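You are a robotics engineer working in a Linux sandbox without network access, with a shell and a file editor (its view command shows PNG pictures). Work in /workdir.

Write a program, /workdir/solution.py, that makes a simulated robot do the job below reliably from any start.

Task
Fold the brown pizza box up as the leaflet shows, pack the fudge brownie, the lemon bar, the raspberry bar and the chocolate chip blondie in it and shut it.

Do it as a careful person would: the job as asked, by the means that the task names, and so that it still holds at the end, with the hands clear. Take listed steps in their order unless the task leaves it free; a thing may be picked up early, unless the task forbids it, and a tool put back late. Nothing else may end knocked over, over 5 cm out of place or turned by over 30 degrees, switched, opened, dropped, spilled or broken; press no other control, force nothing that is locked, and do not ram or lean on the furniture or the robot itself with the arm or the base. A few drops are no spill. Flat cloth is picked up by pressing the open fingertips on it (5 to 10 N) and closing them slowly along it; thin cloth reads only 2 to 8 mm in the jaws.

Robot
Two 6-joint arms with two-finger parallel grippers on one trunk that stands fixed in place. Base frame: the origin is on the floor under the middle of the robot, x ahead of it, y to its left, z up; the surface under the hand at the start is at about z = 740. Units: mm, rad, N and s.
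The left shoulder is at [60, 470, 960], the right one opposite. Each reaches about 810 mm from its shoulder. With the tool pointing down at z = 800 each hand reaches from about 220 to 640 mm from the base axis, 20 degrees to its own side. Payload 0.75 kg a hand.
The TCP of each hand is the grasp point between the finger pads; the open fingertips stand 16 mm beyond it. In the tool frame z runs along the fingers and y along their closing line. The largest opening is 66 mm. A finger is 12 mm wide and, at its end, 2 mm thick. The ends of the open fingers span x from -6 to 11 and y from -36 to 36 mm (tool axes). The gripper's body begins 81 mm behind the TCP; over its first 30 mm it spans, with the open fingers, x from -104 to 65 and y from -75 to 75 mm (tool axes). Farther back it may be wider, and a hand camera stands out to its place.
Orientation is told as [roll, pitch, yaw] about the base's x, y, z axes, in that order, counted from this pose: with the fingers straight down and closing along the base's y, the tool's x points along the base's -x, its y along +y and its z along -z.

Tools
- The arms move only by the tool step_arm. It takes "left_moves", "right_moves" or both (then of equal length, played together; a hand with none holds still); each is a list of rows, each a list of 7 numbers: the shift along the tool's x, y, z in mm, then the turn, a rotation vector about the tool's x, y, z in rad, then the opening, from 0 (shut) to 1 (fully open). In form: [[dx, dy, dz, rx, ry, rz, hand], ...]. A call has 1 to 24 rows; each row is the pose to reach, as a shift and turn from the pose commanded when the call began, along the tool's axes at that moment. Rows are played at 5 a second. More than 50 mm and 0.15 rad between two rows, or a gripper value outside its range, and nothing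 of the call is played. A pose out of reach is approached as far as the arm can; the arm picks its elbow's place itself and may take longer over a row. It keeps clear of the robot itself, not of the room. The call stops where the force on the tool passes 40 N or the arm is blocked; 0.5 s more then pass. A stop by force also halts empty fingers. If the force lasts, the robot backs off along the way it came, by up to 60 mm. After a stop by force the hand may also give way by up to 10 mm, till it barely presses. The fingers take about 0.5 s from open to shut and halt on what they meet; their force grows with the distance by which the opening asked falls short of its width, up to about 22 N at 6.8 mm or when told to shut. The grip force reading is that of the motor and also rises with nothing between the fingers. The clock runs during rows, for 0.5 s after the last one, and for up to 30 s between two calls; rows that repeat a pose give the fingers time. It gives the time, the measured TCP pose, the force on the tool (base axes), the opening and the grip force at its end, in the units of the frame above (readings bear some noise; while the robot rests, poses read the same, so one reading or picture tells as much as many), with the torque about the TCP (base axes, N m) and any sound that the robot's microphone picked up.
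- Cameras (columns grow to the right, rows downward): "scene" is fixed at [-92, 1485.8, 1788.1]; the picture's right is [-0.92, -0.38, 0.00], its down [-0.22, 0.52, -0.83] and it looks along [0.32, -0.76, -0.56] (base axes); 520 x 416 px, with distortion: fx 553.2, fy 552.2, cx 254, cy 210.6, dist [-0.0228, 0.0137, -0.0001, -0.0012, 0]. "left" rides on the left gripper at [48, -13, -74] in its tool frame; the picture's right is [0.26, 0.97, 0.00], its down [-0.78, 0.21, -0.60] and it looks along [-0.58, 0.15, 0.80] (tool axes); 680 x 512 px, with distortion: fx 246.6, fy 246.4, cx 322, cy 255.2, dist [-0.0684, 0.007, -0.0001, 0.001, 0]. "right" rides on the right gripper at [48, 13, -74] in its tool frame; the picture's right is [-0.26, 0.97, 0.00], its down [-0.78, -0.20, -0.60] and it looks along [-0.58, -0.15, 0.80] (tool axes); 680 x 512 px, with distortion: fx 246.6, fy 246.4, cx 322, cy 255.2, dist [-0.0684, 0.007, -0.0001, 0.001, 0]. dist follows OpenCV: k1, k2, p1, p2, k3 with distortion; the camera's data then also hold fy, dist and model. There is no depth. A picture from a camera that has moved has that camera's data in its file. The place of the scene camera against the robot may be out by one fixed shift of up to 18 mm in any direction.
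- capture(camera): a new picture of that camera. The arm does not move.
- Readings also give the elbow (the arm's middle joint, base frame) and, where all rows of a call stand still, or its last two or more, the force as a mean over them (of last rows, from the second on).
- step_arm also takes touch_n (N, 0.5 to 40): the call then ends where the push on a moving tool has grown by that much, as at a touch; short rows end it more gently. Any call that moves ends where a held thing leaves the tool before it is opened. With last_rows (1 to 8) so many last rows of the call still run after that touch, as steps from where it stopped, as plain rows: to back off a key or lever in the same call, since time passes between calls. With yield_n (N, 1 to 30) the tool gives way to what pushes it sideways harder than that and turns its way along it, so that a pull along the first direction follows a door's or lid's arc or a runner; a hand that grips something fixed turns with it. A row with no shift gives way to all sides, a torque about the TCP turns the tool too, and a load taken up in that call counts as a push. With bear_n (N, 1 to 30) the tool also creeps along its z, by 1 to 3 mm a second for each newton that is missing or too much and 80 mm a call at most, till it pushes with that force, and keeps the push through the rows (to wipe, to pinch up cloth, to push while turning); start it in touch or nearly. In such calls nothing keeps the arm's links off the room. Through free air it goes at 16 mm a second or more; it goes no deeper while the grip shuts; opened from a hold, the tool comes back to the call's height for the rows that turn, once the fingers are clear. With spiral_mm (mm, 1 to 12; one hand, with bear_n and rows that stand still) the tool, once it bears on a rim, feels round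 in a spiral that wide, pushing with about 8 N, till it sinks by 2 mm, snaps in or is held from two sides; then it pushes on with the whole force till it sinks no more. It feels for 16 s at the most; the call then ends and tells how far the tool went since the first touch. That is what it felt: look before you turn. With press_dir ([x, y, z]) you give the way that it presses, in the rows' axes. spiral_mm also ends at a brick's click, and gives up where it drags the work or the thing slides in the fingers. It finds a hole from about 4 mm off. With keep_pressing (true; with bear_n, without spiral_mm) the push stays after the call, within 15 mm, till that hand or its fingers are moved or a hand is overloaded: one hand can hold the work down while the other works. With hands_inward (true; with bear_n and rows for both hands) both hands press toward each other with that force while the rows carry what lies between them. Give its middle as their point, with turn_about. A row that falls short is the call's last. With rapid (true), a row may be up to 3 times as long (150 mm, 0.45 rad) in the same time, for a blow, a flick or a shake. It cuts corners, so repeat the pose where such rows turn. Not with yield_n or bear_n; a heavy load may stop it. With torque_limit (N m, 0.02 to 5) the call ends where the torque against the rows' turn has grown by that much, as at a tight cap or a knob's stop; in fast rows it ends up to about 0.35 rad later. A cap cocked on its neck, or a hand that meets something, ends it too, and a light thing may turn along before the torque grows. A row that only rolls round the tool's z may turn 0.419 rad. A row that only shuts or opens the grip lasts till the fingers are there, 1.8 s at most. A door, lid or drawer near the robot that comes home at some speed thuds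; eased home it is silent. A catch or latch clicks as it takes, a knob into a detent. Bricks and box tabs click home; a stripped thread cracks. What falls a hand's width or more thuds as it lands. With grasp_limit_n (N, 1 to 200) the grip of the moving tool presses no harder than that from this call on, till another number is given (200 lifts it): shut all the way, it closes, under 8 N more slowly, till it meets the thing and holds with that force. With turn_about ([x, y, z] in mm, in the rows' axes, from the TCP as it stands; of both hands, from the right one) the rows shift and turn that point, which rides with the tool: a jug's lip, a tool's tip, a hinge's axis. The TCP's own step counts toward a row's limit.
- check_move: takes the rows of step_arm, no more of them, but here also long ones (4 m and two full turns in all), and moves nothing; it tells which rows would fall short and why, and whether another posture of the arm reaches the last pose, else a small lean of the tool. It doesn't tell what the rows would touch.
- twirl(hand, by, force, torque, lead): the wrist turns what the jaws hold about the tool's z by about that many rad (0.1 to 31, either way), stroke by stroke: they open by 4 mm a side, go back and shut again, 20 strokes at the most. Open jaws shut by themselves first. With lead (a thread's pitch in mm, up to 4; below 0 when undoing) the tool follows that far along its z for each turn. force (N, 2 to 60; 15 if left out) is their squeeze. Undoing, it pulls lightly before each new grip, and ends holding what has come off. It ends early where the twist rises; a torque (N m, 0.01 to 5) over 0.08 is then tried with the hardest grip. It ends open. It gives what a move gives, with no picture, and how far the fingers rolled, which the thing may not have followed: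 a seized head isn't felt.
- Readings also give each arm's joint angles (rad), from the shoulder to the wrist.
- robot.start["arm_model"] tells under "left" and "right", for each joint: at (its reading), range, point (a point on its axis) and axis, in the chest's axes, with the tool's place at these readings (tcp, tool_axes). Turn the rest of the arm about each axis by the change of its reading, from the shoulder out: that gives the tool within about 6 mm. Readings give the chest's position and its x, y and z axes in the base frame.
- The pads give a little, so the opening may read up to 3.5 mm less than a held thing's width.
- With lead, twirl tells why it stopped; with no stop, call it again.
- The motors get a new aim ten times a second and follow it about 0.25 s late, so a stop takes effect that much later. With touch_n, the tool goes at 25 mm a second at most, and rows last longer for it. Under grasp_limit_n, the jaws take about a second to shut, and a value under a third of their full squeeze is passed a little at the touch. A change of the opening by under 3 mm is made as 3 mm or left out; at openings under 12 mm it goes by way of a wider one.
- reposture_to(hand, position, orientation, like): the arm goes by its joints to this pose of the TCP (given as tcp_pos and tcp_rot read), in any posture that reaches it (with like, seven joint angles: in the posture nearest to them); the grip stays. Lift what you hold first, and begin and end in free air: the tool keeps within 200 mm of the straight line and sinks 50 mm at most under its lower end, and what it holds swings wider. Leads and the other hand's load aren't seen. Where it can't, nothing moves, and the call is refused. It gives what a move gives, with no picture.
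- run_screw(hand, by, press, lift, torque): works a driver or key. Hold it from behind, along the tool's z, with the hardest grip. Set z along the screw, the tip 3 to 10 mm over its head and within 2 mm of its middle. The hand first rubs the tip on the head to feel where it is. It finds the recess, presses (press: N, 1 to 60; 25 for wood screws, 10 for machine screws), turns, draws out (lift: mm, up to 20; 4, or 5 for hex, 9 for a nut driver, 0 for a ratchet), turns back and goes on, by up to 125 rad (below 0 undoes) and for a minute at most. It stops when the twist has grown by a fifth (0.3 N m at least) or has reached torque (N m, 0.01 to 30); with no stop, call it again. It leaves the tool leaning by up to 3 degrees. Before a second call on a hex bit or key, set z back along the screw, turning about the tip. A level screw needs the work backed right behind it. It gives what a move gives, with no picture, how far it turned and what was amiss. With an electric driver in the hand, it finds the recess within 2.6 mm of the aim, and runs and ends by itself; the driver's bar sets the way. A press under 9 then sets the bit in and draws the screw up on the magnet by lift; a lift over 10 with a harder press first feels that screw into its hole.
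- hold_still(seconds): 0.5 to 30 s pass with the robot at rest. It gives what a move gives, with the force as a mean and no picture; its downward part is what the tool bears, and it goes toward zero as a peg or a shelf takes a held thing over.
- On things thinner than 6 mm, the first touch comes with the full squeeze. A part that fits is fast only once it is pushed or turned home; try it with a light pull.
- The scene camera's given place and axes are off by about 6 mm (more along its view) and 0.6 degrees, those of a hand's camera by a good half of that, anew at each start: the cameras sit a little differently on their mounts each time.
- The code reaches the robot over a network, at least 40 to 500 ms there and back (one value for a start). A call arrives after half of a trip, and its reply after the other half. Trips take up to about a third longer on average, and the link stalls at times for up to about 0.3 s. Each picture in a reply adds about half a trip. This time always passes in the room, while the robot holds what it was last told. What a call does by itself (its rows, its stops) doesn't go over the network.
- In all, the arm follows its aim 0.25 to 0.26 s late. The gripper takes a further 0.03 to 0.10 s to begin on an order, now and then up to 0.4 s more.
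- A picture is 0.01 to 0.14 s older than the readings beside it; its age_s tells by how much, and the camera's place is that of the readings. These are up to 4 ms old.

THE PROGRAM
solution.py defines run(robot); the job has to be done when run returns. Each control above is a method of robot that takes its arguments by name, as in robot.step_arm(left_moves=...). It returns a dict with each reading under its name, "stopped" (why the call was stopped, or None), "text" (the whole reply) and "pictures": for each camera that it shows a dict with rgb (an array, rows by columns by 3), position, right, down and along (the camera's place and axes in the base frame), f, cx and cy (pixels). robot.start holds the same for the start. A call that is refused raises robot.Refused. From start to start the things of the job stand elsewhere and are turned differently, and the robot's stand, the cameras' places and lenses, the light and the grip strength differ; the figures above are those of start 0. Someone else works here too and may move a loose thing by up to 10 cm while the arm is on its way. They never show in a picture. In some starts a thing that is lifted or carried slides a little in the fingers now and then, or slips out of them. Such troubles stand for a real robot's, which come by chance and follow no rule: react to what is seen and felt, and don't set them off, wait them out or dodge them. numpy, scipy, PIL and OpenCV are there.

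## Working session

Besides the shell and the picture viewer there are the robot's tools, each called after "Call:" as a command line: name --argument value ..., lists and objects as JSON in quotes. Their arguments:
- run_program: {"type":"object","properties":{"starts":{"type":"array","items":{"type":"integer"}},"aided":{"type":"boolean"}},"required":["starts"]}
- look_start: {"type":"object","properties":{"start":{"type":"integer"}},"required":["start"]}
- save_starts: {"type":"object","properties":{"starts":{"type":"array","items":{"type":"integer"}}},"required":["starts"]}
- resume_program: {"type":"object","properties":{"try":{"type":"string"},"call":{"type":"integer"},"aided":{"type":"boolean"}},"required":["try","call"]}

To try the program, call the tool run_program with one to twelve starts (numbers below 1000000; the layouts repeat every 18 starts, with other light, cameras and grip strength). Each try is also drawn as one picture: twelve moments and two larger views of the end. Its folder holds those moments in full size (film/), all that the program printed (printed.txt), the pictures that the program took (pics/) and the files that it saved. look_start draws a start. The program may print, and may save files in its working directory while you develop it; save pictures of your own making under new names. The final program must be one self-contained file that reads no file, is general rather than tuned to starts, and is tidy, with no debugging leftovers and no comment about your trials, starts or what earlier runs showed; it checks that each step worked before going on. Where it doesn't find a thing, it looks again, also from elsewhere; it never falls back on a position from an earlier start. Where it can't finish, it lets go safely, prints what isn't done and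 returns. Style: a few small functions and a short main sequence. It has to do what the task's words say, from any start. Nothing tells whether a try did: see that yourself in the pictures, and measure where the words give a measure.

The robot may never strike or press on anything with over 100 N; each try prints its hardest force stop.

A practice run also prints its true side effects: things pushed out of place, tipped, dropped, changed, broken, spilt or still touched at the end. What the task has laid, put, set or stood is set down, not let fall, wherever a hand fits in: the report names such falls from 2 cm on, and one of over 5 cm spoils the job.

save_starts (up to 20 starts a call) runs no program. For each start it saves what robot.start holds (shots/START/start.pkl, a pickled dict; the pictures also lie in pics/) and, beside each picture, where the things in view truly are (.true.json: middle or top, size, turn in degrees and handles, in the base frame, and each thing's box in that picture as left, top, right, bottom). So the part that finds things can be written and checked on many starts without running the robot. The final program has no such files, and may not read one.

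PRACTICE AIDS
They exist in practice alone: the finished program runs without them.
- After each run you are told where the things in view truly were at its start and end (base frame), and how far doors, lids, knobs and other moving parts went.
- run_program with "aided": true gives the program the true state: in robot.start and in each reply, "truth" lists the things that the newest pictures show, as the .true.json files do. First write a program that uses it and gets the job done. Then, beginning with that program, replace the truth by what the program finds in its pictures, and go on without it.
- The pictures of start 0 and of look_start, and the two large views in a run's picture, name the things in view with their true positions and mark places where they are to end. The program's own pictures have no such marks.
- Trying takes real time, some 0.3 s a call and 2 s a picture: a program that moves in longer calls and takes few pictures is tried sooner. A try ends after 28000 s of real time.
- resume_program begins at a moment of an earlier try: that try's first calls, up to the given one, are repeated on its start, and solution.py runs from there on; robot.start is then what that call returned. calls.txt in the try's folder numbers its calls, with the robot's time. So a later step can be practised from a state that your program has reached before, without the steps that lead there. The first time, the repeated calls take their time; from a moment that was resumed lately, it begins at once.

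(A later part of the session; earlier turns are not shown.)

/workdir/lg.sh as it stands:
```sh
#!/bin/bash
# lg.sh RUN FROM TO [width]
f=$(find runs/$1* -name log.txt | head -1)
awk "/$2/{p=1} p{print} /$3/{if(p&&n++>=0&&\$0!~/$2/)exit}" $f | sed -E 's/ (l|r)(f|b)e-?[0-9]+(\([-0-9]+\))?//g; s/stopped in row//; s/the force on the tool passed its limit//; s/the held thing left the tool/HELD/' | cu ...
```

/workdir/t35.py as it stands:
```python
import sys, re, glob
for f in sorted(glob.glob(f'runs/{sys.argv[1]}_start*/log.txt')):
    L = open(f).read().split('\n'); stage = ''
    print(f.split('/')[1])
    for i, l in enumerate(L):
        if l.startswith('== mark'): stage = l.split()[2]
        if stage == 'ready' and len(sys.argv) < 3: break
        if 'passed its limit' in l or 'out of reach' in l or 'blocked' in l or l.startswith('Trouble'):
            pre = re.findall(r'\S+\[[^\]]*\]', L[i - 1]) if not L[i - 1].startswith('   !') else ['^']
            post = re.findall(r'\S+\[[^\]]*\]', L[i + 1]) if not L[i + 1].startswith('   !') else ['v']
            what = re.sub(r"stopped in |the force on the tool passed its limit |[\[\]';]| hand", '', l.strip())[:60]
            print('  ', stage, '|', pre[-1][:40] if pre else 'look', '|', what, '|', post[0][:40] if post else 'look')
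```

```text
truly, parts that move: brown pizza box left front ear turns from 90 (shut) to 0 (open) degrees: -0 at the start, -44 to 144.1 on the way, 89.6 at the end; brown pizza box left side turns from 90 (shut) to 0 (open) degrees: 0 at the start, 0 to 150.6 on the way, 89.7 at the end; brown pizza box front wall turns from 90 (shut) to 0 (open) degrees: -0 at the start, -0.1 to 90.9 on the way, 89.5 at the end; brown pizza box wall top turns from 90 (shut) to 0 (open) degrees: -0 at the start, -0 to 90.6 on the way, 85.8 at the end; brown pizza box inner wall turns from 90 (shut) to 0 (open) degrees: -0 at the start, -0 to 136.8 on the way, 93.4 at the end; brown pizza box left back ear turns from 90 (shut) to 0 (open) degrees: 0 at the start, -43.9 to 143.3 on the way, 89.5 at the end; brown pizza box back wall turns from 90 (shut) to 0 (open) degrees: -0 at the start, -2.5 to 90.5 on the way, 88.1 at the end; brown pizza box left lid wing turns from 90 (shut) to 0 (open) degrees: 0 at the start, 0 to 161.9 on the way, 94 at the end

start 38: the program ran to its end; ended at 2577 s after 1356 calls; force stops 0; side effects: none; picture: runs/132_start38/film.png
truly, at the start (base frame, mm): brown pizza box middle [360.0, 124.0, 741.0], turned 1.0 degrees; fudge brownie middle [529.0, -236.0, 754.0], turned 96.0 degrees; brown pizza box inside top [360.0, 126.0, 743.0], turned 1.0 degrees; lemon bar middle [525.0, -161.0, 754.0], turned 94.0 degrees; raspberry bar middle [419.0, -242.0, 754.0], turned 92.0 degrees; chocolate chip blondie middle [416.0, -167.0, 754.0], turned 90.0 degrees; small baking sheet middle [472.0, -201.0, 746.0], turned 93.0 degrees; brown pizza box left side middle [242.0, 122.0, 741.0], turned to 0.0 degrees (shut 90.0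, open 0.0); brown pizza box front wall middle [362.0, 1.0, 741.0], turned to -0.0 degrees (shut 90.0, open 0.0); brown pizza box wall top middle [363.0, -29.0, 741.0], turned to -0.0 degrees (shut 90.0, open 0.0); brown pizza box left front ear middle [244.0, 0.0, 741.0], turned to -0.0 degrees (shut 90.0, open 0.0); brown pizza box right side middle [479.0, 126.0, 741.0], turned to 0.0 degrees (shut 90.0, open 0.0); brown pizza box back wall middle [359.0, 247.0, 741.0], turned to -0.0 degrees (shut 90.0, open 0.0); brown pizza box inner wall middle [363.0, -59.0, 741.0], turned to -0.0 degrees (shut 90.0, open 0.0); air vent middle [360.0, -445.0, 751.0], turned -90.0 degrees; brown pizza box left back ear middle [241.0, 245.0, 741.0], turned to 0.0 degrees (shut 90.0, open 0.0)
truly, at the end (base frame, mm): brown pizza box inside top [468.0, 158.0, 743.0], turned -2.0 degrees; brown pizza box lid middle [468.0, 162.0, 791.0], turned to 92.3 degrees (shut 90.0, open 0.0); brown pizza box wall top middle [465.0, 63.0, 795.0], turned to 79.2 degrees (shut 90.0, open 0.0); small baking sheet middle [472.0, -201.0, 746.0], turned 93.0 degrees; brown pizza box inner wall middle [465.0, 67.0, 770.0], turned to 99.9 degrees (shut 90.0, open 0.0); brown pizza box lid flap middle [466.0, 71.0, 766.0], turned to 87.9 degrees (shut 90.0, open 0.0); brown pizza box front wall middle [465.0, 60.0, 768.0], turned to 89.6 degrees (shut 90.0, open 0.0); brown pizza box left lid wing middle [381.0, 162.0, 770.0], turned to 88.1 degrees (shut 90.0, open 0.0); brown pizza box left side middle [376.0, 159.0, 768.0], turned to 89.5 degrees (shut 90.0, open 0.0); brown pizza box right side middle [560.0, 154.0, 768.0], turned to 89.5 degrees (shut 90.0, open 0.0); brown pizza box back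 wall middle [471.0, 253.0, 768.0], turned to 89.7 degrees (shut 90.0, open 0.0); air vent middle [360.0, -445.0, 751.0], turned -90.0 degrees; bottle collar middle [450.0, -445.0, 752.0], turned -90.0 degrees; box leaflet middle [752.0, 70.0, 873.0], turned -81.0 degrees; travel cap middle [535.0, -460.0, 761.0], turned -90.0 degrees; training bottle middle [435.0, -540.0, 789.0], turned -90.0 degrees
truly, parts that move: brown pizza box left side turns from 90 (shut) to 0 (open) degrees: 0 at the start, 0 to 133.1 on the way, 89.5 at the end; brown pizza box front wall turns from 90 (shut) to 0 (open) degrees: -0 at the start, -0.1 to 90.6 on the way, 89.6 at the end; brown pizza box wall top turns from 90 (shut) to 0 (open) degrees: -0 at the start, -0 to 81.9 on the way, 79.2 at the end; brown pizza box left front ear turns from 90 (shut) to 0 (open) degrees: -0 at the start, -0.3 to 146.1 on the way, 89.6 at the end; brown pizza box right side turns from 90 (shut) to 0 (open) degrees: 0 at the start, 0 to 141.7 on the way, 89.5 at the end; brown pizza box back wall turns from 90 (shut) to 0 (open) degrees: -0 at the start, -3.1 to 90.5 on the way, 89.7 at the end; brown pizza box inner wall turns from 90 (shut) to 0 (open) degrees: -0 at the start, -0 to 138.6 on the way, 99.9 at the end; brown pizza box left back ear turns from 90 (shut) to 0 (open) degrees: 0 at the start, -0.3 to 142.8 on the way, 89.6 at the end

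start 40: the program ran to its end; ended at 2122 s after 1314 calls; force stops 0; side effects: none; picture: runs/132_start40/film.png
truly, at the start (base frame, mm): brown pizza box middle [355.0, 160.0, 741.0], turned -21.0 degrees; fudge brownie middle [498.0, -179.0, 754.0], turned 107.0 degrees; brown pizza box inside top [356.0, 162.0, 743.0], turned -21.0 degrees; lemon bar middle [480.0, -106.0, 754.0], turned 105.0 degrees; raspberry bar middle [391.0, -205.0, 754.0], turned 103.0 degrees; chocolate chip blondie middle [373.0, -132.0, 754.0], turned 101.0 degrees; small baking sheet middle [436.0, -156.0, 746.0], turned 104.0 degrees; brown pizza box front wall middle [312.0, 45.0, 741.0], turned to -0.0 degrees (shut 90.0, open 0.0); brown pizza box wall top middle [301.0, 17.0, 741.0], turned to -0.0 degrees (shut 90.0, open 0.0); brown pizza box left side middle [245.0, 202.0, 741.0], turned to 0.0 degrees (shut 90.0, open 0.0); brown pizza box right side middle [466.0, 118.0, 741.0], turned to 0.0 degrees (shut 90.0, open 0.0); brown pizza box left front ear middle [201.0, 88.0, 741.0], turned to -0.0 degrees (shut 90.0, open 0.0); brown pizza box inner wall middle [291.0, -10.0, 741.0], turned to -0.0 degrees (shut 90.0, open 0.0); brown pizza box right front ear middle [422.0, 4.0, 741.0], turned to -0.0 degrees (shut 90.0, open 0.0); brown pizza box back wall middle [399.0, 276.0, 741.0], turned to -0.0 degrees (shut 90.0, open 0.0); brown pizza box left back ear middle [288.0, 317.0, 741.0], turned to 0.0 degrees (shut 90.0, open 0.0)
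truly, at the end (base frame, mm): brown pizza box inside top [474.0, 160.0, 743.0], turned -1.0 degrees; brown pizza box wall top middle [472.0, 65.0, 795.0], turned to 78.7 degrees (shut 90.0, open 0.0); brown pizza box lid middle [474.0, 164.0, 791.0], turned to 92.6 degrees (shut 90.0, open 0.0); small baking sheet middle [436.0, -156.0, 746.0], turned 104.0 degrees; brown pizza box inner wall middle [472.0, 69.0, 770.0], turned to 100.4 degrees (shut 90.0, open 0.0); brown pizza box lid flap middle [472.0, 72.0, 766.0], turned to 87.5 degrees (shut 90.0, open 0.0); brown pizza box front wall middle [472.0, 62.0, 768.0], turned to 89.6 degrees (shut 90.0, open 0.0); brown pizza box left lid wing middle [386.0, 163.0, 770.0], turned to 88.6 degrees (shut 90.0, open 0.0); brown pizza box left side middle [382.0, 160.0, 768.0], turned to 89.7 degrees (shut 90.0, open 0.0); brown pizza box right side middle [566.0, 156.0, 768.0], turned to 89.5 degrees (shut 90.0, open 0.0); brown pizza box back wall middle [476.0, 255.0, 768.0], turned to 89.4 degrees (shut 90.0, open 0.0); air vent middle [360.0, -395.0, 751.0], turned -90.0 degrees; travel cap middle [535.0, -410.0, 761.0], turned -90.0 degrees; box leaflet middle [724.0, 48.0, 873.0], turned -88.0 degrees; training bottle middle [435.0, -490.0, 789.0], turned -90.0 degrees; bottle nipple middle [350.0, -480.0, 758.0], turned -90.0 degrees
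truly, parts that move: brown pizza box front wall turns from 90 (shut) to 0 (open) degrees: -0 at the start, -0.1 to 91.2 on the way, 89.6 at the end; brown pizza box wall top turns from 90 (shut) to 0 (open) degrees: -0 at the start, -0 to 81.2 on the way, 78.7 at the end; brown pizza box left side turns from 90 (shut) to 0 (open) degrees: 0 at the start, 0 to 150.1 on the way, 89.7 at the end; brown pizza box right side turns from 90 (shut) to 0 (open) degrees: 0 at the start, 0 to 151.9 on the way, 89.5 at the end; brown pizza box left front ear turns from 90 (shut) to 0 (open) degrees: -0 at the start, -42 to 144.3 on the way, 89.6 at the end; brown pizza box inner wall turns from 90 (shut) to 0 (open) degrees: -0 at the start, -0 to 142.5 on the way, 100.4 at the end; brown pizza box right front ear turns from 90 (shut) to 0 (open) degrees: -0 at the start, -49 to 132.9 on the way, 89.6 at the end; brown pizza box back wall turns from 90 (shut) to 0 (open) degrees: -0 at the start, -1.5 to 90.5 on the way, 89.4 at the end

start 45: the program ran to its end; ended at 2744 s after 1451 calls; force stops 1, the hardest at 40 N; side effects: none; picture: runs/132_start45/film.png
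truly, at the start (base frame, mm): brown pizza box middle [458.0, 213.0, 741.0], turned 9.0 degrees; fudge brownie middle [429.0, -55.0, 754.0], turned -85.0 degrees; brown pizza box inside top [458.0, 214.0, 743.0], turned 9.0 degrees; lemon bar middle [432.0, -130.0, 754.0], turned -87.0 degrees; raspberry bar middle [539.0, -51.0, 754.0], turned -89.0 degrees; chocolate chip blondie middle [542.0, -126.0, 754.0], turned -91.0 degrees; brown pizza box left side middle [342.0, 193.0, 741.0], turned to 0.0 degrees (shut 90.0, open 0.0); air vent middle [410.0, -295.0, 751.0], turned -90.0 degrees; brown pizza box left front ear middle [362.0, 72.0, 741.0], turned to -0.0 degrees (shut 90.0, open 0.0); small baking sheet middle [485.0, -90.0, 746.0], turned -88.0 degrees; bottle collar middle [500.0, -295.0, 752.0], turned -90.0 degrees; handle ring middle [325.0, -350.0, 757.0], turned -90.0 degrees; brown pizza box left back ear middle [322.0, 314.0, 741.0], turned to 0.0 degrees (shut 90.0, open 0.0); bottle nipple middle [400.0, -380.0, 758.0], turned -90.0 degrees; training bottle middle [485.0, -390.0, 789.0], turned -90.0 degrees; brown pizza box front wall middle [479.0, 91.0, 741.0], turned to -0.0 degrees (shut 90.0, open 0.0)
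truly, at the end (base frame, mm): brown pizza box inside top [443.0, 222.0, 743.0], turned -10.0 degrees; brown pizza box wall top middle [426.0, 128.0, 795.0], turned to 89.4 degrees (shut 90.0, open 0.0); brown pizza box lid middle [444.0, 227.0, 791.0], turned to 94.1 degrees (shut 90.0, open 0.0); brown pizza box inner wall middle [427.0, 132.0, 768.0], turned to 89.8 degrees (shut 90.0, open 0.0); small baking sheet middle [485.0, -90.0, 746.0], turned -88.0 degrees; brown pizza box lid flap middle [428.0, 136.0, 766.0], turned to 85.6 degrees (shut 90.0, open 0.0); brown pizza box front wall middle [426.0, 125.0, 768.0], turned to 89.5 degrees (shut 90.0, open 0.0); brown pizza box left lid wing middle [359.0, 239.0, 770.0], turned to 93.7 degrees (shut 90.0, open 0.0); brown pizza box left side middle [352.0, 236.0, 768.0], turned to 89.6 degrees (shut 90.0, open 0.0); brown pizza box right side middle [533.0, 204.0, 768.0], turned to 89.6 degrees (shut 90.0, open 0.0); air vent middle [410.0, -295.0, 751.0], turned -90.0 degrees; brown pizza box back wall middle [459.0, 316.0, 768.0], turned to 87.7 degrees (shut 90.0, open 0.0); bottle collar middle [500.0, -295.0, 752.0], turned -90.0 degrees; handle ring middle [325.0, -350.0, 757.0], turned -90.0 degrees; bottle nipple middle [400.0, -380.0, 758.0], turned -90.0 degrees; training bottle middle [485.0, -390.0, 789.0], turned -90.0 degrees
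truly, parts that move: brown pizza box left side turns from 90 (shut) to 0 (open) degrees: 0 at the start, 0 to 152.1 on the way, 89.6 at the end; brown pizza box left front ear turns from 90 (shut) to 0 (open) degrees: -0 at the start, -49.7 to 144.9 on the way, 89.6 at the end; brown pizza box left back ear turns from 90 (shut) to 0 (open) degrees: 0 at the start, -49.7 to 142.7 on the way, 89.5 at the end; brown pizza box front wall turns from 90 (shut) to 0 (open) degrees: -0 at the start, -0.1 to 91.8 on the way, 89.5 at the end; brown pizza box wall top turns from 90 (shut) to 0 (open) degrees: -0 at the start, -0 to 92 on the way, 89.4 at the end; brown pizza box lid turns from 90 (shut) to 0 (open) degrees: 0 at the start, -1.5 to 94.1 on the way, 94.1 at the end; brown pizza box right lid wing turns from 90 (shut) to 0 (open) degrees: 0 at the start, 0 to 152.2 on the way, 88 at the end; brown pizza box back wall turns from 90 (shut) to 0 (open) degrees: -0 at the start, -3.6 to 90.5 on the way, 87.7 at the end

start 48: the program ran to its end; ended at 2505 s after 1447 calls; force stops 0; side effects: none; picture: runs/132_start48/film.png
truly, at the start (base frame, mm): brown pizza box middle [506.0, 284.0, 741.0], turned -3.0 degrees; fudge brownie middle [387.0, -63.0, 754.0], turned -112.0 degrees; brown pizza box inside top [507.0, 286.0, 743.0], turned -3.0 degrees; lemon bar middle [355.0, -131.0, 754.0], turned -114.0 degrees; raspberry bar middle [486.0, -110.0, 754.0], turned -116.0 degrees; chocolate chip blondie middle [455.0, -178.0, 754.0], turned -118.0 degrees; brown pizza box left side middle [388.0, 291.0, 741.0], turned to 0.0 degrees (shut 90.0, open 0.0); brown pizza box left front ear middle [382.0, 169.0, 741.0], turned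 to -0.0 degrees (shut 90.0, open 0.0); brown pizza box front wall middle [499.0, 161.0, 741.0], turned to -0.0 degrees (shut 90.0, open 0.0); brown pizza box wall top middle [498.0, 131.0, 741.0], turned to -0.0 degrees (shut 90.0, open 0.0); brown pizza box inner wall middle [496.0, 102.0, 741.0], turned to -0.0 degrees (shut 90.0, open 0.0); brown pizza box left back ear middle [396.0, 413.0, 741.0], turned to 0.0 degrees (shut 90.0, open 0.0); brown pizza box back wall middle [514.0, 407.0, 741.0], turned to -0.0 degrees (shut 90.0, open 0.0); small baking sheet middle [421.0, -120.0, 746.0], turned -115.0 degrees; brown pizza box right side middle [624.0, 277.0, 741.0], turned to 0.0 degrees (shut 90.0, open 0.0); brown pizza box right front ear middle [617.0, 155.0, 741.0], turned to -0.0 degrees (shut 90.0, open 0.0)
truly, at the end (base frame, mm): brown pizza box inside top [410.0, 222.0, 743.0], turned -6.0 degrees; brown pizza box wall top middle [400.0, 128.0, 795.0], turned to 87.8 degrees (shut 90.0, open 0.0); brown pizza box lid middle [410.0, 227.0, 791.0], turned to 92.9 degrees (shut 90.0, open 0.0); small baking sheet middle [421.0, -120.0, 746.0], turned -115.0 degrees; brown pizza box inner wall middle [401.0, 131.0, 769.0], turned to 91.5 degrees (shut 90.0, open 0.0); brown pizza box front wall middle [400.0, 124.0, 768.0], turned to 89.5 degrees (shut 90.0, open 0.0); brown pizza box lid flap middle [401.0, 135.0, 766.0], turned to 87.2 degrees (shut 90.0, open 0.0); brown pizza box left lid wing middle [324.0, 232.0, 770.0], turned to 93.5 degrees (shut 90.0, open 0.0); brown pizza box left side middle [318.0, 230.0, 768.0], turned to 89.5 degrees (shut 90.0, open 0.0); brown pizza box right side middle [501.0, 212.0, 768.0], turned to 89.5 degrees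 (shut 90.0, open 0.0); air vent middle [410.0, -295.0, 751.0], turned -90.0 degrees; brown pizza box back wall middle [419.0, 317.0, 768.0], turned to 89.1 degrees (shut 90.0, open 0.0); handle ring middle [325.0, -350.0, 757.0], turned -90.0 degrees; bottle collar middle [500.0, -295.0, 752.0], turned -90.0 degrees; bottle nipple middle [400.0, -380.0, 758.0], turned -90.0 degrees; training bottle middle [485.0, -390.0, 789.0], turned -90.0 degrees
truly, parts that move: brown pizza box left side turns from 90 (shut) to 0 (open) degrees: 0 at the start, 0 to 149.7 on the way, 89.5 at the end; brown pizza box left front ear turns from 90 (shut) to 0 (open) degrees: -0 at the start, -40.6 to 144.7 on the way, 89.6 at the end; brown pizza box front wall turns from 90 (shut) to 0 (open) degrees: -0 at the start, -0.2 to 91.3 on the way, 89.5 at the end; brown pizza box wall top turns from 90 (shut) to 0 (open) degrees: -0 at the start, -0 to 89.9 on the way, 87.8 at the end; brown pizza box inner wall turns from 90 (shut) to 0 (open) degrees: -0 at the start, -0 to 136.2 on the way, 91.5 at the end; brown pizza box left back ear turns from 90 (shut) to 0 (open) degrees: 0 at the start, -40.5 to 143.2 on the way, 89.6 at the end; brown pizza box back wall turns from 90 (shut) to 0 (open) degrees: -0 at the start, -1.9 to 90.5 on the way, 89.1 at the end; brown pizza box right side turns from 90 (shut) to 0 (open) degrees: 0 at the start, 0 to 143.2 on the way, 89.5 at the end

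start 49: the program ran to its end; ended at 2370 s after 1316 calls; force stops 0; side effects: none; picture: runs/132_start49/film.png
truly, at the start (base frame, mm): brown pizza box middle [359.0, 304.0, 741.0], turned -27.0 degrees; fudge brownie middle [519.0, 22.0, 754.0], turned -165.0 degrees; brown pizza box inside top [360.0, 305.0, 743.0], turned -27.0 degrees; lemon bar middle [446.0, 6.0, 754.0], turned -167.0 degrees; raspberry bar middle [543.0, -85.0, 754.0], turned -169.0 degrees; chocolate chip blondie middle [470.0, -102.0, 754.0], turned -171.0 degrees; brown pizza box right side middle [464.0, 250.0, 741.0], turned to 0.0 degrees (shut 90.0, open 0.0); brown pizza box right front ear middle [408.0, 141.0, 741.0], turned to -0.0 degrees (shut 90.0, open 0.0); brown pizza box front wall middle [303.0, 194.0, 741.0], turned to -0.0 degrees (shut 90.0, open 0.0); brown pizza box right back ear middle [520.0, 359.0, 741.0], turned to 0.0 degrees (shut 90.0, open 0.0); brown pizza box wall top middle [289.0, 167.0, 741.0], turned to -0.0 degrees (shut 90.0, open 0.0); brown pizza box back wall middle [416.0, 413.0, 741.0], turned to -0.0 degrees (shut 90.0, open 0.0); air vent middle [360.0, -245.0, 751.0], turned -90.0 degrees; brown pizza box inner wall middle [276.0, 141.0, 741.0], turned to -0.0 degrees (shut 90.0, open 0.0); small baking sheet middle [495.0, -40.0, 746.0], turned -168.0 degrees; bottle collar middle [450.0, -245.0, 752.0], turned -90.0 degrees
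truly, at the end (base frame, mm): brown pizza box inside top [417.0, 209.0, 743.0], turned -1.0 degrees; brown pizza box wall top middle [416.0, 114.0, 795.0], turned to 78.2 degrees (shut 90.0, open 0.0); brown pizza box lid middle [417.0, 214.0, 792.0], turned to 93.8 degrees (shut 90.0, open 0.0); air vent middle [360.0, -245.0, 751.0], turned -90.0 degrees; brown pizza box inner wall middle [416.0, 118.0, 770.0], turned to 100.8 degrees (shut 90.0, open 0.0); brown pizza box lid flap middle [416.0, 122.0, 767.0], turned to 86.1 degrees (shut 90.0, open 0.0); brown pizza box front wall middle [416.0, 111.0, 768.0], turned to 89.6 degrees (shut 90.0, open 0.0); bottle collar middle [450.0, -245.0, 752.0], turned -90.0 degrees; brown pizza box left lid wing middle [332.0, 213.0, 771.0], turned to 94.0 degrees (shut 90.0, open 0.0); brown pizza box left side middle [326.0, 209.0, 768.0], turned to 89.6 degrees (shut 90.0, open 0.0); brown pizza box right side middle [509.0, 206.0, 768.0], turned to 89.6 degrees (shut 90.0, open 0.0); brown pizza box back wall middle [419.0, 305.0, 768.0], turned to 87.9 degrees (shut 90.0, open 0.0); training bottle middle [435.0, -340.0, 789.0], turned -90.0 degrees; small baking sheet middle [495.0, -40.0, 746.0], turned -168.0 degrees; travel cap middle [535.0, -260.0, 761.0], turned -90.0 degrees; name band middle [535.0, -355.0, 749.0], turned -90.0 degrees
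truly, parts that move: brown pizza box right side turns from 90 (shut) to 0 (open) degrees: 0 at the start, 0 to 150.1 on the way, 89.6 at the end; brown pizza box right front ear turns from 90 (shut) to 0 (open) degrees: -0 at the start, -42 to 136.4 on the way, 89.6 at the end; brown pizza box front wall turns from 90 (shut) to 0 (open) degrees: -0 at the start, -0.2 to 92.4 on the way, 89.6 at the end; brown pizza box right back ear turns from 90 (shut) to 0 (open) degrees: 0 at the start, -42 to 140.8 on the way, 89.5 at the end; brown pizza box wall top turns from 90 (shut) to 0 (open) degrees: -0 at the start, -0.1 to 80.4 on the way, 78.2 at the end; brown pizza box back wall turns from 90 (shut) to 0 (open) degrees: -0 at the start, -2.8 to 90.5 on the way, 87.9 at the end; brown pizza box inner wall turns from 90 (shut) to 0 (open) degrees: -0 at the start, -0 to 137.9 on the way, 100.8 at the end; brown pizza box left lid wing turns from 90 (shut) to 0 (open) degrees: 0 at the start, 0 to 163 on the way, 94 at the end

start 51: the program ran to its end; ended at 2598 s after 1368 calls; force stops 1, the hardest at 40 N; side effects: none; picture: runs/132_start51/film.png
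truly, at the start (base frame, mm): brown pizza box middle [384.0, 136.0, 741.0], turned 34.0 degrees; fudge brownie middle [433.0, -167.0, 754.0], turned 179.0 degrees; brown pizza box inside top [383.0, 138.0, 743.0], turned 34.0 degrees; lemon bar middle [358.0, -162.0, 754.0], turned 177.0 degrees; raspberry bar middle [426.0, -276.0, 754.0], turned 175.0 degrees; chocolate chip blondie middle [351.0, -271.0, 754.0], turned 173.0 degrees; small baking sheet middle [392.0, -219.0, 746.0], turned 176.0 degrees; brown pizza box left side middle [286.0, 70.0, 741.0], turned to 0.0 degrees (shut 90.0, open 0.0); brown pizza box left front ear middle [355.0, -32.0, 741.0], turned to -0.0 degrees (shut 90.0, open 0.0); brown pizza box front wall middle [453.0, 34.0, 741.0], turned to -0.0 degrees (shut 90.0, open 0.0); brown pizza box wall top middle [470.0, 9.0, 741.0], turned to -0.0 degrees (shut 90.0, open 0.0); air vent middle [360.0, -445.0, 751.0], turned -90.0 degrees; brown pizza box left back ear middle [218.0, 171.0, 741.0], turned to 0.0 degrees (shut 90.0, open 0.0); brown pizza box back wall middle [315.0, 238.0, 741.0], turned to -0.0 degrees (shut 90.0, open 0.0); bottle collar middle [450.0, -445.0, 752.0], turned -90.0 degrees; brown pizza box inner wall middle [487.0, -15.0, 741.0], turned to -0.0 degrees (shut 90.0, open 0.0)
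truly, at the end (base frame, mm): brown pizza box inside top [476.0, 152.0, 743.0], turned -1.0 degrees; small baking sheet middle [392.0, -219.0, 746.0], turned 176.0 degrees; brown pizza box lid middle [476.0, 155.0, 791.0], turned to 92.5 degrees (shut 90.0, open 0.0); brown pizza box wall top middle [473.0, 57.0, 795.0], turned to 78.8 degrees (shut 90.0, open 0.0); brown pizza box inner wall middle [474.0, 60.0, 770.0], turned to 100.2 degrees (shut 90.0, open 0.0); brown pizza box lid flap middle [474.0, 64.0, 766.0], turned to 87.7 degrees (shut 90.0, open 0.0); brown pizza box front wall middle [473.0, 53.0, 768.0], turned to 89.6 degrees (shut 90.0, open 0.0); brown pizza box left lid wing middle [388.0, 155.0, 770.0], turned to 88.6 degrees (shut 90.0, open 0.0); brown pizza box left side middle [384.0, 152.0, 768.0], turned to 89.5 degrees (shut 90.0, open 0.0); brown pizza box right side middle [567.0, 148.0, 768.0], turned to 89.5 degrees (shut 90.0, open 0.0); brown pizza box back wall middle [478.0, 247.0, 768.0], turned to 89.5 degrees (shut 90.0, open 0.0); box leaflet middle [713.0, 86.0, 873.0], turned -105.0 degrees; bottle collar middle [450.0, -445.0, 752.0], turned -90.0 degrees; air vent middle [360.0, -445.0, 751.0], turned -90.0 degrees; training bottle middle [435.0, -540.0, 789.0], turned -90.0 degrees; handle ring middle [275.0, -500.0, 757.0], turned -90.0 degrees
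truly, parts that move: brown pizza box left side turns from 90 (shut) to 0 (open) degrees: 0 at the start, 0 to 151.6 on the way, 89.5 at the end; brown pizza box left front ear turns from 90 (shut) to 0 (open) degrees: -0 at the start, -47.8 to 143.9 on the way, 89.6 at the end; brown pizza box front wall turns from 90 (shut) to 0 (open) degrees: -0 at the start, -0.1 to 90.9 on the way, 89.6 at the end; brown pizza box wall top turns from 90 (shut) to 0 (open) degrees: -0 at the start, -0 to 81.3 on the way, 78.8 at the end; brown pizza box left back ear turns from 90 (shut) to 0 (open) degrees: 0 at the start, -47.7 to 141.2 on the way, 89.6 at the end; brown pizza box back wall turns from 90 (shut) to 0 (open) degrees: -0 at the start, -2.3 to 90.5 on the way, 89.5 at the end; brown pizza box inner wall turns from 90 (shut) to 0 (open) degrees: -0 at the start, -0 to 138.3 on the way, 100.2 at the end; brown pizza box right back ear turns from 90 (shut) to 0 (open) degrees: 0 at the start, -31.4 to 139.9 on the way, 89.6 at the end
```

```bash
cd /workdir; rm -rf src_132; cp -r src src_132; python t35.py 132 | cut -c1-200; ./lg.sh 129_start50 a b 2>/dev/null; ./lg.sh 132_start50 "mark lock_front" "zzzz" 1500 | sed -E 's/s\[g5[0-9] /[/g; s/,?(l|r)be[0-9]+//g; s/ to90\([0-9]+\) in90\([0-9]+\)//; s/(4[234]\.[0-9] )+//g' | grep -v "^    \[\|fud(" | cut -c1-800 | head -75
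```

```text
132_start27
132_start36
132_start38
   square | z15[g10 F6 in108] | ! 734 "right out of reach, : row 1 (row 1: the arm would mee | N33[g0 F27 to78,in103]
   square | N33[g0 F27 to78,in103] | ! 735 "right out of reach, : row 1 (row 1: the arm would mee | N34[g0 F32 to80,in100]
   square | N34[g0 F32 to80,in100] | ! 736 "right out of reach, : row 1 (row 1: the arm would mee | N20[g0 F32 ]
   square | N20[g0 F32 ] | ! 737 "right out of reach, : row 1 (row 1: the arm would mee | N27[g0 F32 ]
   square | N27[g0 F32 ] | ! 738 "right out of reach, : row 1 (row 1: the arm would mee | N27[g0 F32 ]
132_start40
132_start43
132_start45
   lock_front | u[g48 F15 lw66] | ! 874 row 1 (left): at 40 N   | o<3,1,1,-3>[g65 F4 lw33]
132_start48
132_start49
   raise_lid | grip39.6/2.5[g40 F3 ] | ! 1200 "right out of reach, : row 9 (row 9: the arm cant tak | carry[g40 F1 ]
132_start50
   find_box | a24[g40 F21 ri79] | ! 138 row 3 (left): at 46 N   | f37[g37 F2 ri83]
132_start51
   find_box | f41[g15 F22 le120] | ! 281 row 6 (left): at 40 N   | f46[g6 F8 le130]
   lock_front | f36[g28 F18 rw136] | ! 856 "left out of reach, : row 6 (row 6: the arm would meet | f40[g15 F13 rw159]
   lock_front | f40[g15 F13 rw159] | ! 858 "left out of reach, : row 1 (row 1: the arm would meet | v
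   lock_front | ^ | ! 859 "left out of reach, : row 1 (row 1: the arm would meet | u[g14 F16 ]
132_start52
132_start53
== mark lock_front 678 1290s
   plan 1.2 17.2 [380. 330.] -30 1
681 1296s  [419 260] 5 sh0.88 err [1.2 1. ] -0.2 to90(85)
     wall<-39,69,-34,0>[g2 F-2 ]
694 1317s  [379 329] -30 sh0.94 err [-0.3  0.5] -0.3 to90(85) ri88
697 1321s  [379 328] -29 sh0.92 err [-0.2 -0.5] -0.0 to90(85) ri89
     a8[g58 F25 rw14] a24[g56 F25 rw36] a46<-7,3,0,0>[g51 F25 rw64] u<-10,2,1,0>[g41 F12 rw48] o[g65 F10 rw30]
741 1384s  [369 335] -28 sh0.85 err [0.1 0.4] 0.1 to90(85) ri90 rw29
     a8[g53 F23 rw56] a15[g44 F28 rw76] f37[g36 F16 rw101] f41[g20 F18 rw120]
   ! 763 [' 6 (left hand): HELD; ']
     f46[g12 F6 rw135] u[g7 F14 rw132] o<-4,2,1,0>[g65 F20 rw76]
773 1438s  [372 334] -28 sh0.88 err [-0.9 -1. ] -0.3 to90(85) ri90 rw78
     f32[g46 F20 rw108] f36[g32 F17 rw129] f40[g14 F19 rw160] u[g14 F16 ] o[g66 F12 rw94]
797 1498s  [376 331] -28 sh0.93 err [-0.9 -1. ] 0.5 to90(85) ri89 rw92
800 1503s  [376 332] -28 sh0.94 err [-0.8  0. ] 0.5 to90(85) ri89 rw94
     a8[g56 F28 lw15] a24<3,-1,0,0>[g54 F25 lw36] a46<4,-1,0,0>[g49 F26 lw63] u[g48 F12 lw61] o<3,-2,0,0>[g65 F6 lw32]
842 1563s  [380 328] -28 sh0.91 err [-0.5  0. ] 0.1 to90(85) lw31 ri89 rw94
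     a8[g48 F24 lw60] a15[g40 F26 lw78] f37[g32 F24 lw106] f41[g20 F23 lw123] f46[g7 F25 lw151] u[g7 F15 ] o<5,-2,0,0>[g66 F7 lw87]
874 1612s  [386 327] -28 sh0.86 err [0.1 1. ] 0.5 to90(85) lw88 ri89 rw91(94)
     f32[g40 F22 lw114] f36[g27 F22 lw138] f40[g14 F21 lw159] u[g14 F12 ] o<5,-2,0,0>[g66 F3 lw95]
896 1669s  [383 330] -27 sh0.92 err [0. 2.] 0.9 to90(85) lw90(95) ri88 rw92
899 1676s  [383 329] -28 sh0.92 err [0.1 1. ] 0.8 to90(85) lw93 ri88 rw91(94)
     a8[g57 F28 fl15] a24[g55 F26 fl36] a46<-4,-6,1,0>[g50 F27 fl63] u[g50 F15 ] o[g64 F10 fl33]
942 1738s  [380 329] -28 sh0.91 err [0.8 3.5] 0.5 to90(85) fl38(33) lw93 ri89 rw91(94)
     a8[g39 F27 fl74] f37<3,2,0,0>[g35 F17 fl102] f41[g34 F23 fl106] f46[g32 F18 fl110] u[g33 F15 ] o[g66 F8 fl63]
972 1781s  [384 329] -27 sh0.90 err [-0.1  0.6] 0.9 to90(85) fl62 lw95 ri88 rw86(94)
== mark fold_lid_flaps 972 1781s
   plan 3.3 725.7 [460. 170.] 0 1
975 1788s  [392 347] -28 sh0.72 err [ 8.4 18.5] 0.6 fl62 lw90(95) ri88 rw90(94)
     wall<71,-166,21,1>[g3 F-0 ]
988 1811s  [455 163] -6 sh0.75 err [1.6 0.8] 0.9 fl61 lw93 ri89 rw93
   plan 2.2 14.5 [460. 170.] 0 -1
991 1816s  [456 162] -6 sh0.72 err [ 2.5 -0.5] 1.0 fl57(63) lw96 ri90 rw95
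     wall<4,7,6,0>[g2 F1 ]
1002 1832s  [460 170] -1 sh0.85 err [2.  0.4] 0.8 fl57(63) le89 lw92(95) ri89 rw93
1005 1836s  [459 169] -1 sh0.84 err [1.4 0.1] 0.8 fl57(63) le90 lw94 ri89 rw93
     pin[g0 F19 ] lifted[g2 F1 ba66,li8]
1023 1880s  [459 172] -1 sh0.89 err [0.2 1.6] 0.6 ba23 fl57(63) le90 lw95 ri90 rw93
     b60[g0 F-2,li6] b90[g0 F-1,li10] b90[g0 F0 li36] b80[g0 F1,li26] b32[g0 F2,li17,fl72]
1040 1928s  [462 178] -1 sh0.62>0.62>0.62 err [3.2 8.5] 0.7 ba52(36) li-2(17) fl67(64) le87 lw92 ri88 rw95
== mark raise_lid 1040 1928s
   plan 0.3 20.4 [500. 200.] 5 -1
1043 1938s  [461 172] -1 sh0.70 err [2.2 3.1] 0.5 ba51(36) li-3(17) fl70(64) le89 lw91(95) ri89 rw97(94)
     wall<40,28,6,0>[g2 F-0 ]
1054 1954s  [501 198] 5 sh0.84 err [1.7 1.2] 0.2 ba50(36) li-2(16) fl69(64) le89 lw87(95) ri90 rw96
1066 1971s  [500 198] 5 sh0.71 err [1.2 1.4] 0.2 ba50(36) li-2(16) fl69(64) lw87(95)
1093 2016s  [501 197] 5 sh0.71 err [1.7 0.4] 0.0 ba50(36) li-2(16) fl69(64) lw87(95)
   pass right chocolate chip blondie 80.0 32 [array([328., 136., 742.]), 60]
1156 2117s  [499 199] 5 sh0.66>0.66>0.66 err [-0.1  1.1] 1.0 ba50(36) li-2(16) fl69(64) lw87(95)
   pass right fudge brownie 84.0 8 [array([400.,  16., 742.]), 60]
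1199 2192s  [500 199] 5 sh0.75 err [2.  0.9] 0.9 ba50(36) li-2(16) fl69(64) lw87(95)
   pass right lemon bar 83.0 8 [array([400.,  16., 742.]), 60]
1242 2267s  [500 198] 5 sh0.75 err [2.2 0.3] 1.1 ba50(36) li-2(16) fl69(64) lw87(95)
1273 2315s  [499 199] 5 sh0.71 err [1.4 1.2] 0.9 ba50(36) li-2(16) fl69(64) lw87(95)
== mark pack_bars 1273 2315s
   plan 7.3 117.3 [490. 180.] -10 -1
1278 2324s  [500 199] 4 sh0.82 err [2.2 1.3] 0.7 ba50(36) li-2(16) fl69(64) lw87(95)
     wall<-3,-12,-8,0>[g3 F0 ]
1289 2340s  [494 183] -8 sh0.81 err [2.2 2.4] 0.6 ba50(36) li-2(16) fl69(64) le90 lw87(94)
   plan 6.8 3.2 [490. 180.] -10 -1
1292 2343s  [493 183] -8 sh0.79 err [1.7 2.4] 0.5 ba50(36) li-2(16) fl69(64) le90 lw87(94)
     wall[g2 F0 ]
1303 2359s  [493 183] -8 sh0.81 err [1.7 1.9] 0.5 ba50(36) li-2(16) fl69(64) le89 lw87(94)
   plan 7.0 2.7 [490. 180.] -10 -1
1306 2362s  [493 183] -8 sh0.82 err [1.3 1.6] 0.4 ba50(36) li-2(16) fl69(64) le90 lw87(94)
     wall[g2 F-2 ]
1317 2378s  [493 182] -8 sh0.82 err [1.8 2.7] 0.1 ba50(36) li-2(16) fl69(64) le89 lw87(94)
   plan 6.9 1.6 [490. 180.] -10 -1
1320 2381s  [492 181] -8 sh0.81 err [1.2 2.3] 0.0 ba50(36) li-2(16) fl69(64) le90 lw87(94)
     wall[g2 F2 ]
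1331 2396s  [493 182] -8 sh0.80 err [2.3 2.5] 0.1 ba50(36) li-2(16) fl69(64) le89 lw87(94)
   plan 6.9 1.7 [490. 180.] -10 -1
1334 2399s  [493 182] -8 sh0.80 err [2.1 3.1] 0.2 ba50(36) li-2(16) fl69(64) le90 lw87(94)
     wall[g2 F-0 ]
1345 2415s  [494 181] -8 sh0.81 err [2.1 2.2] -0.1 ba50(36) li-2(16) fl69(64) le89 lw87(94)
```

```bash
cd /workdir && cat lg.sh && ls src && wc -l src/*.py && grep -n "mark" runs/132_start50/log.txt | head -40
```

```text
#!/bin/bash
# lg.sh RUN FROM TO [width]
f=$(find runs/$1* -name log.txt | head -1)
awk "/$2/{p=1} p{print} /$3/{if(p&&n++>=0&&\$0!~/$2/)exit}" $f | sed -E 's/ (l|r)(f|b)e-?[0-9]+(\([-0-9]+\))?//g; s/stopped in row//; s/the force on the tool passed its limit//; s/the held thing left the tool/HELD/' | cut -c1-${4:-420}
arm.py
bars.py
blank.py
box.py
dev.py
e1.py
e2.py
e3.py
e4.py
e5.py
e6.py
e7.py
front.py
geo.py
hands.py
head.py
job.py
lid.py
room.py
survey.py
view.py
  241 src/arm.py
  208 src/bars.py
   91 src/blank.py
  126 src/box.py
   68 src/dev.py
    4 src/e1.py
   15 src/e2.py
   26 src/e3.py
   30 src/e4.py
   16 src/e5.py
   25 src/e6.py
   20 src/e7.py
  107 src/front.py
   90 src/geo.py
  342 src/hands.py
    6 src/head.py
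   48 src/job.py
  278 src/lid.py
   77 src/room.py
   61 src/survey.py
   97 src/view.py
 1976 total
3:== mark find_box 43 57s
32:== mark fold_sides 294 482s
49:== mark fold_ears 400 775s
66:== mark crease_front 600 1157s
73:== mark square 624 1199s
89:== mark lock_front 678 1290s
115:== mark fold_lid_flaps 972 1781s
129:== mark raise_lid 1040 1928s
149:== mark pack_bars 1273 2315s
177:== mark ready 1374 2455s
193:== mark ready 1484 2664s
213:== mark ready 1632 2924s
230:== mark ready 1772 3176s
264:== mark ready 1976 3510s
295:== mark ready 2118 3720s
```

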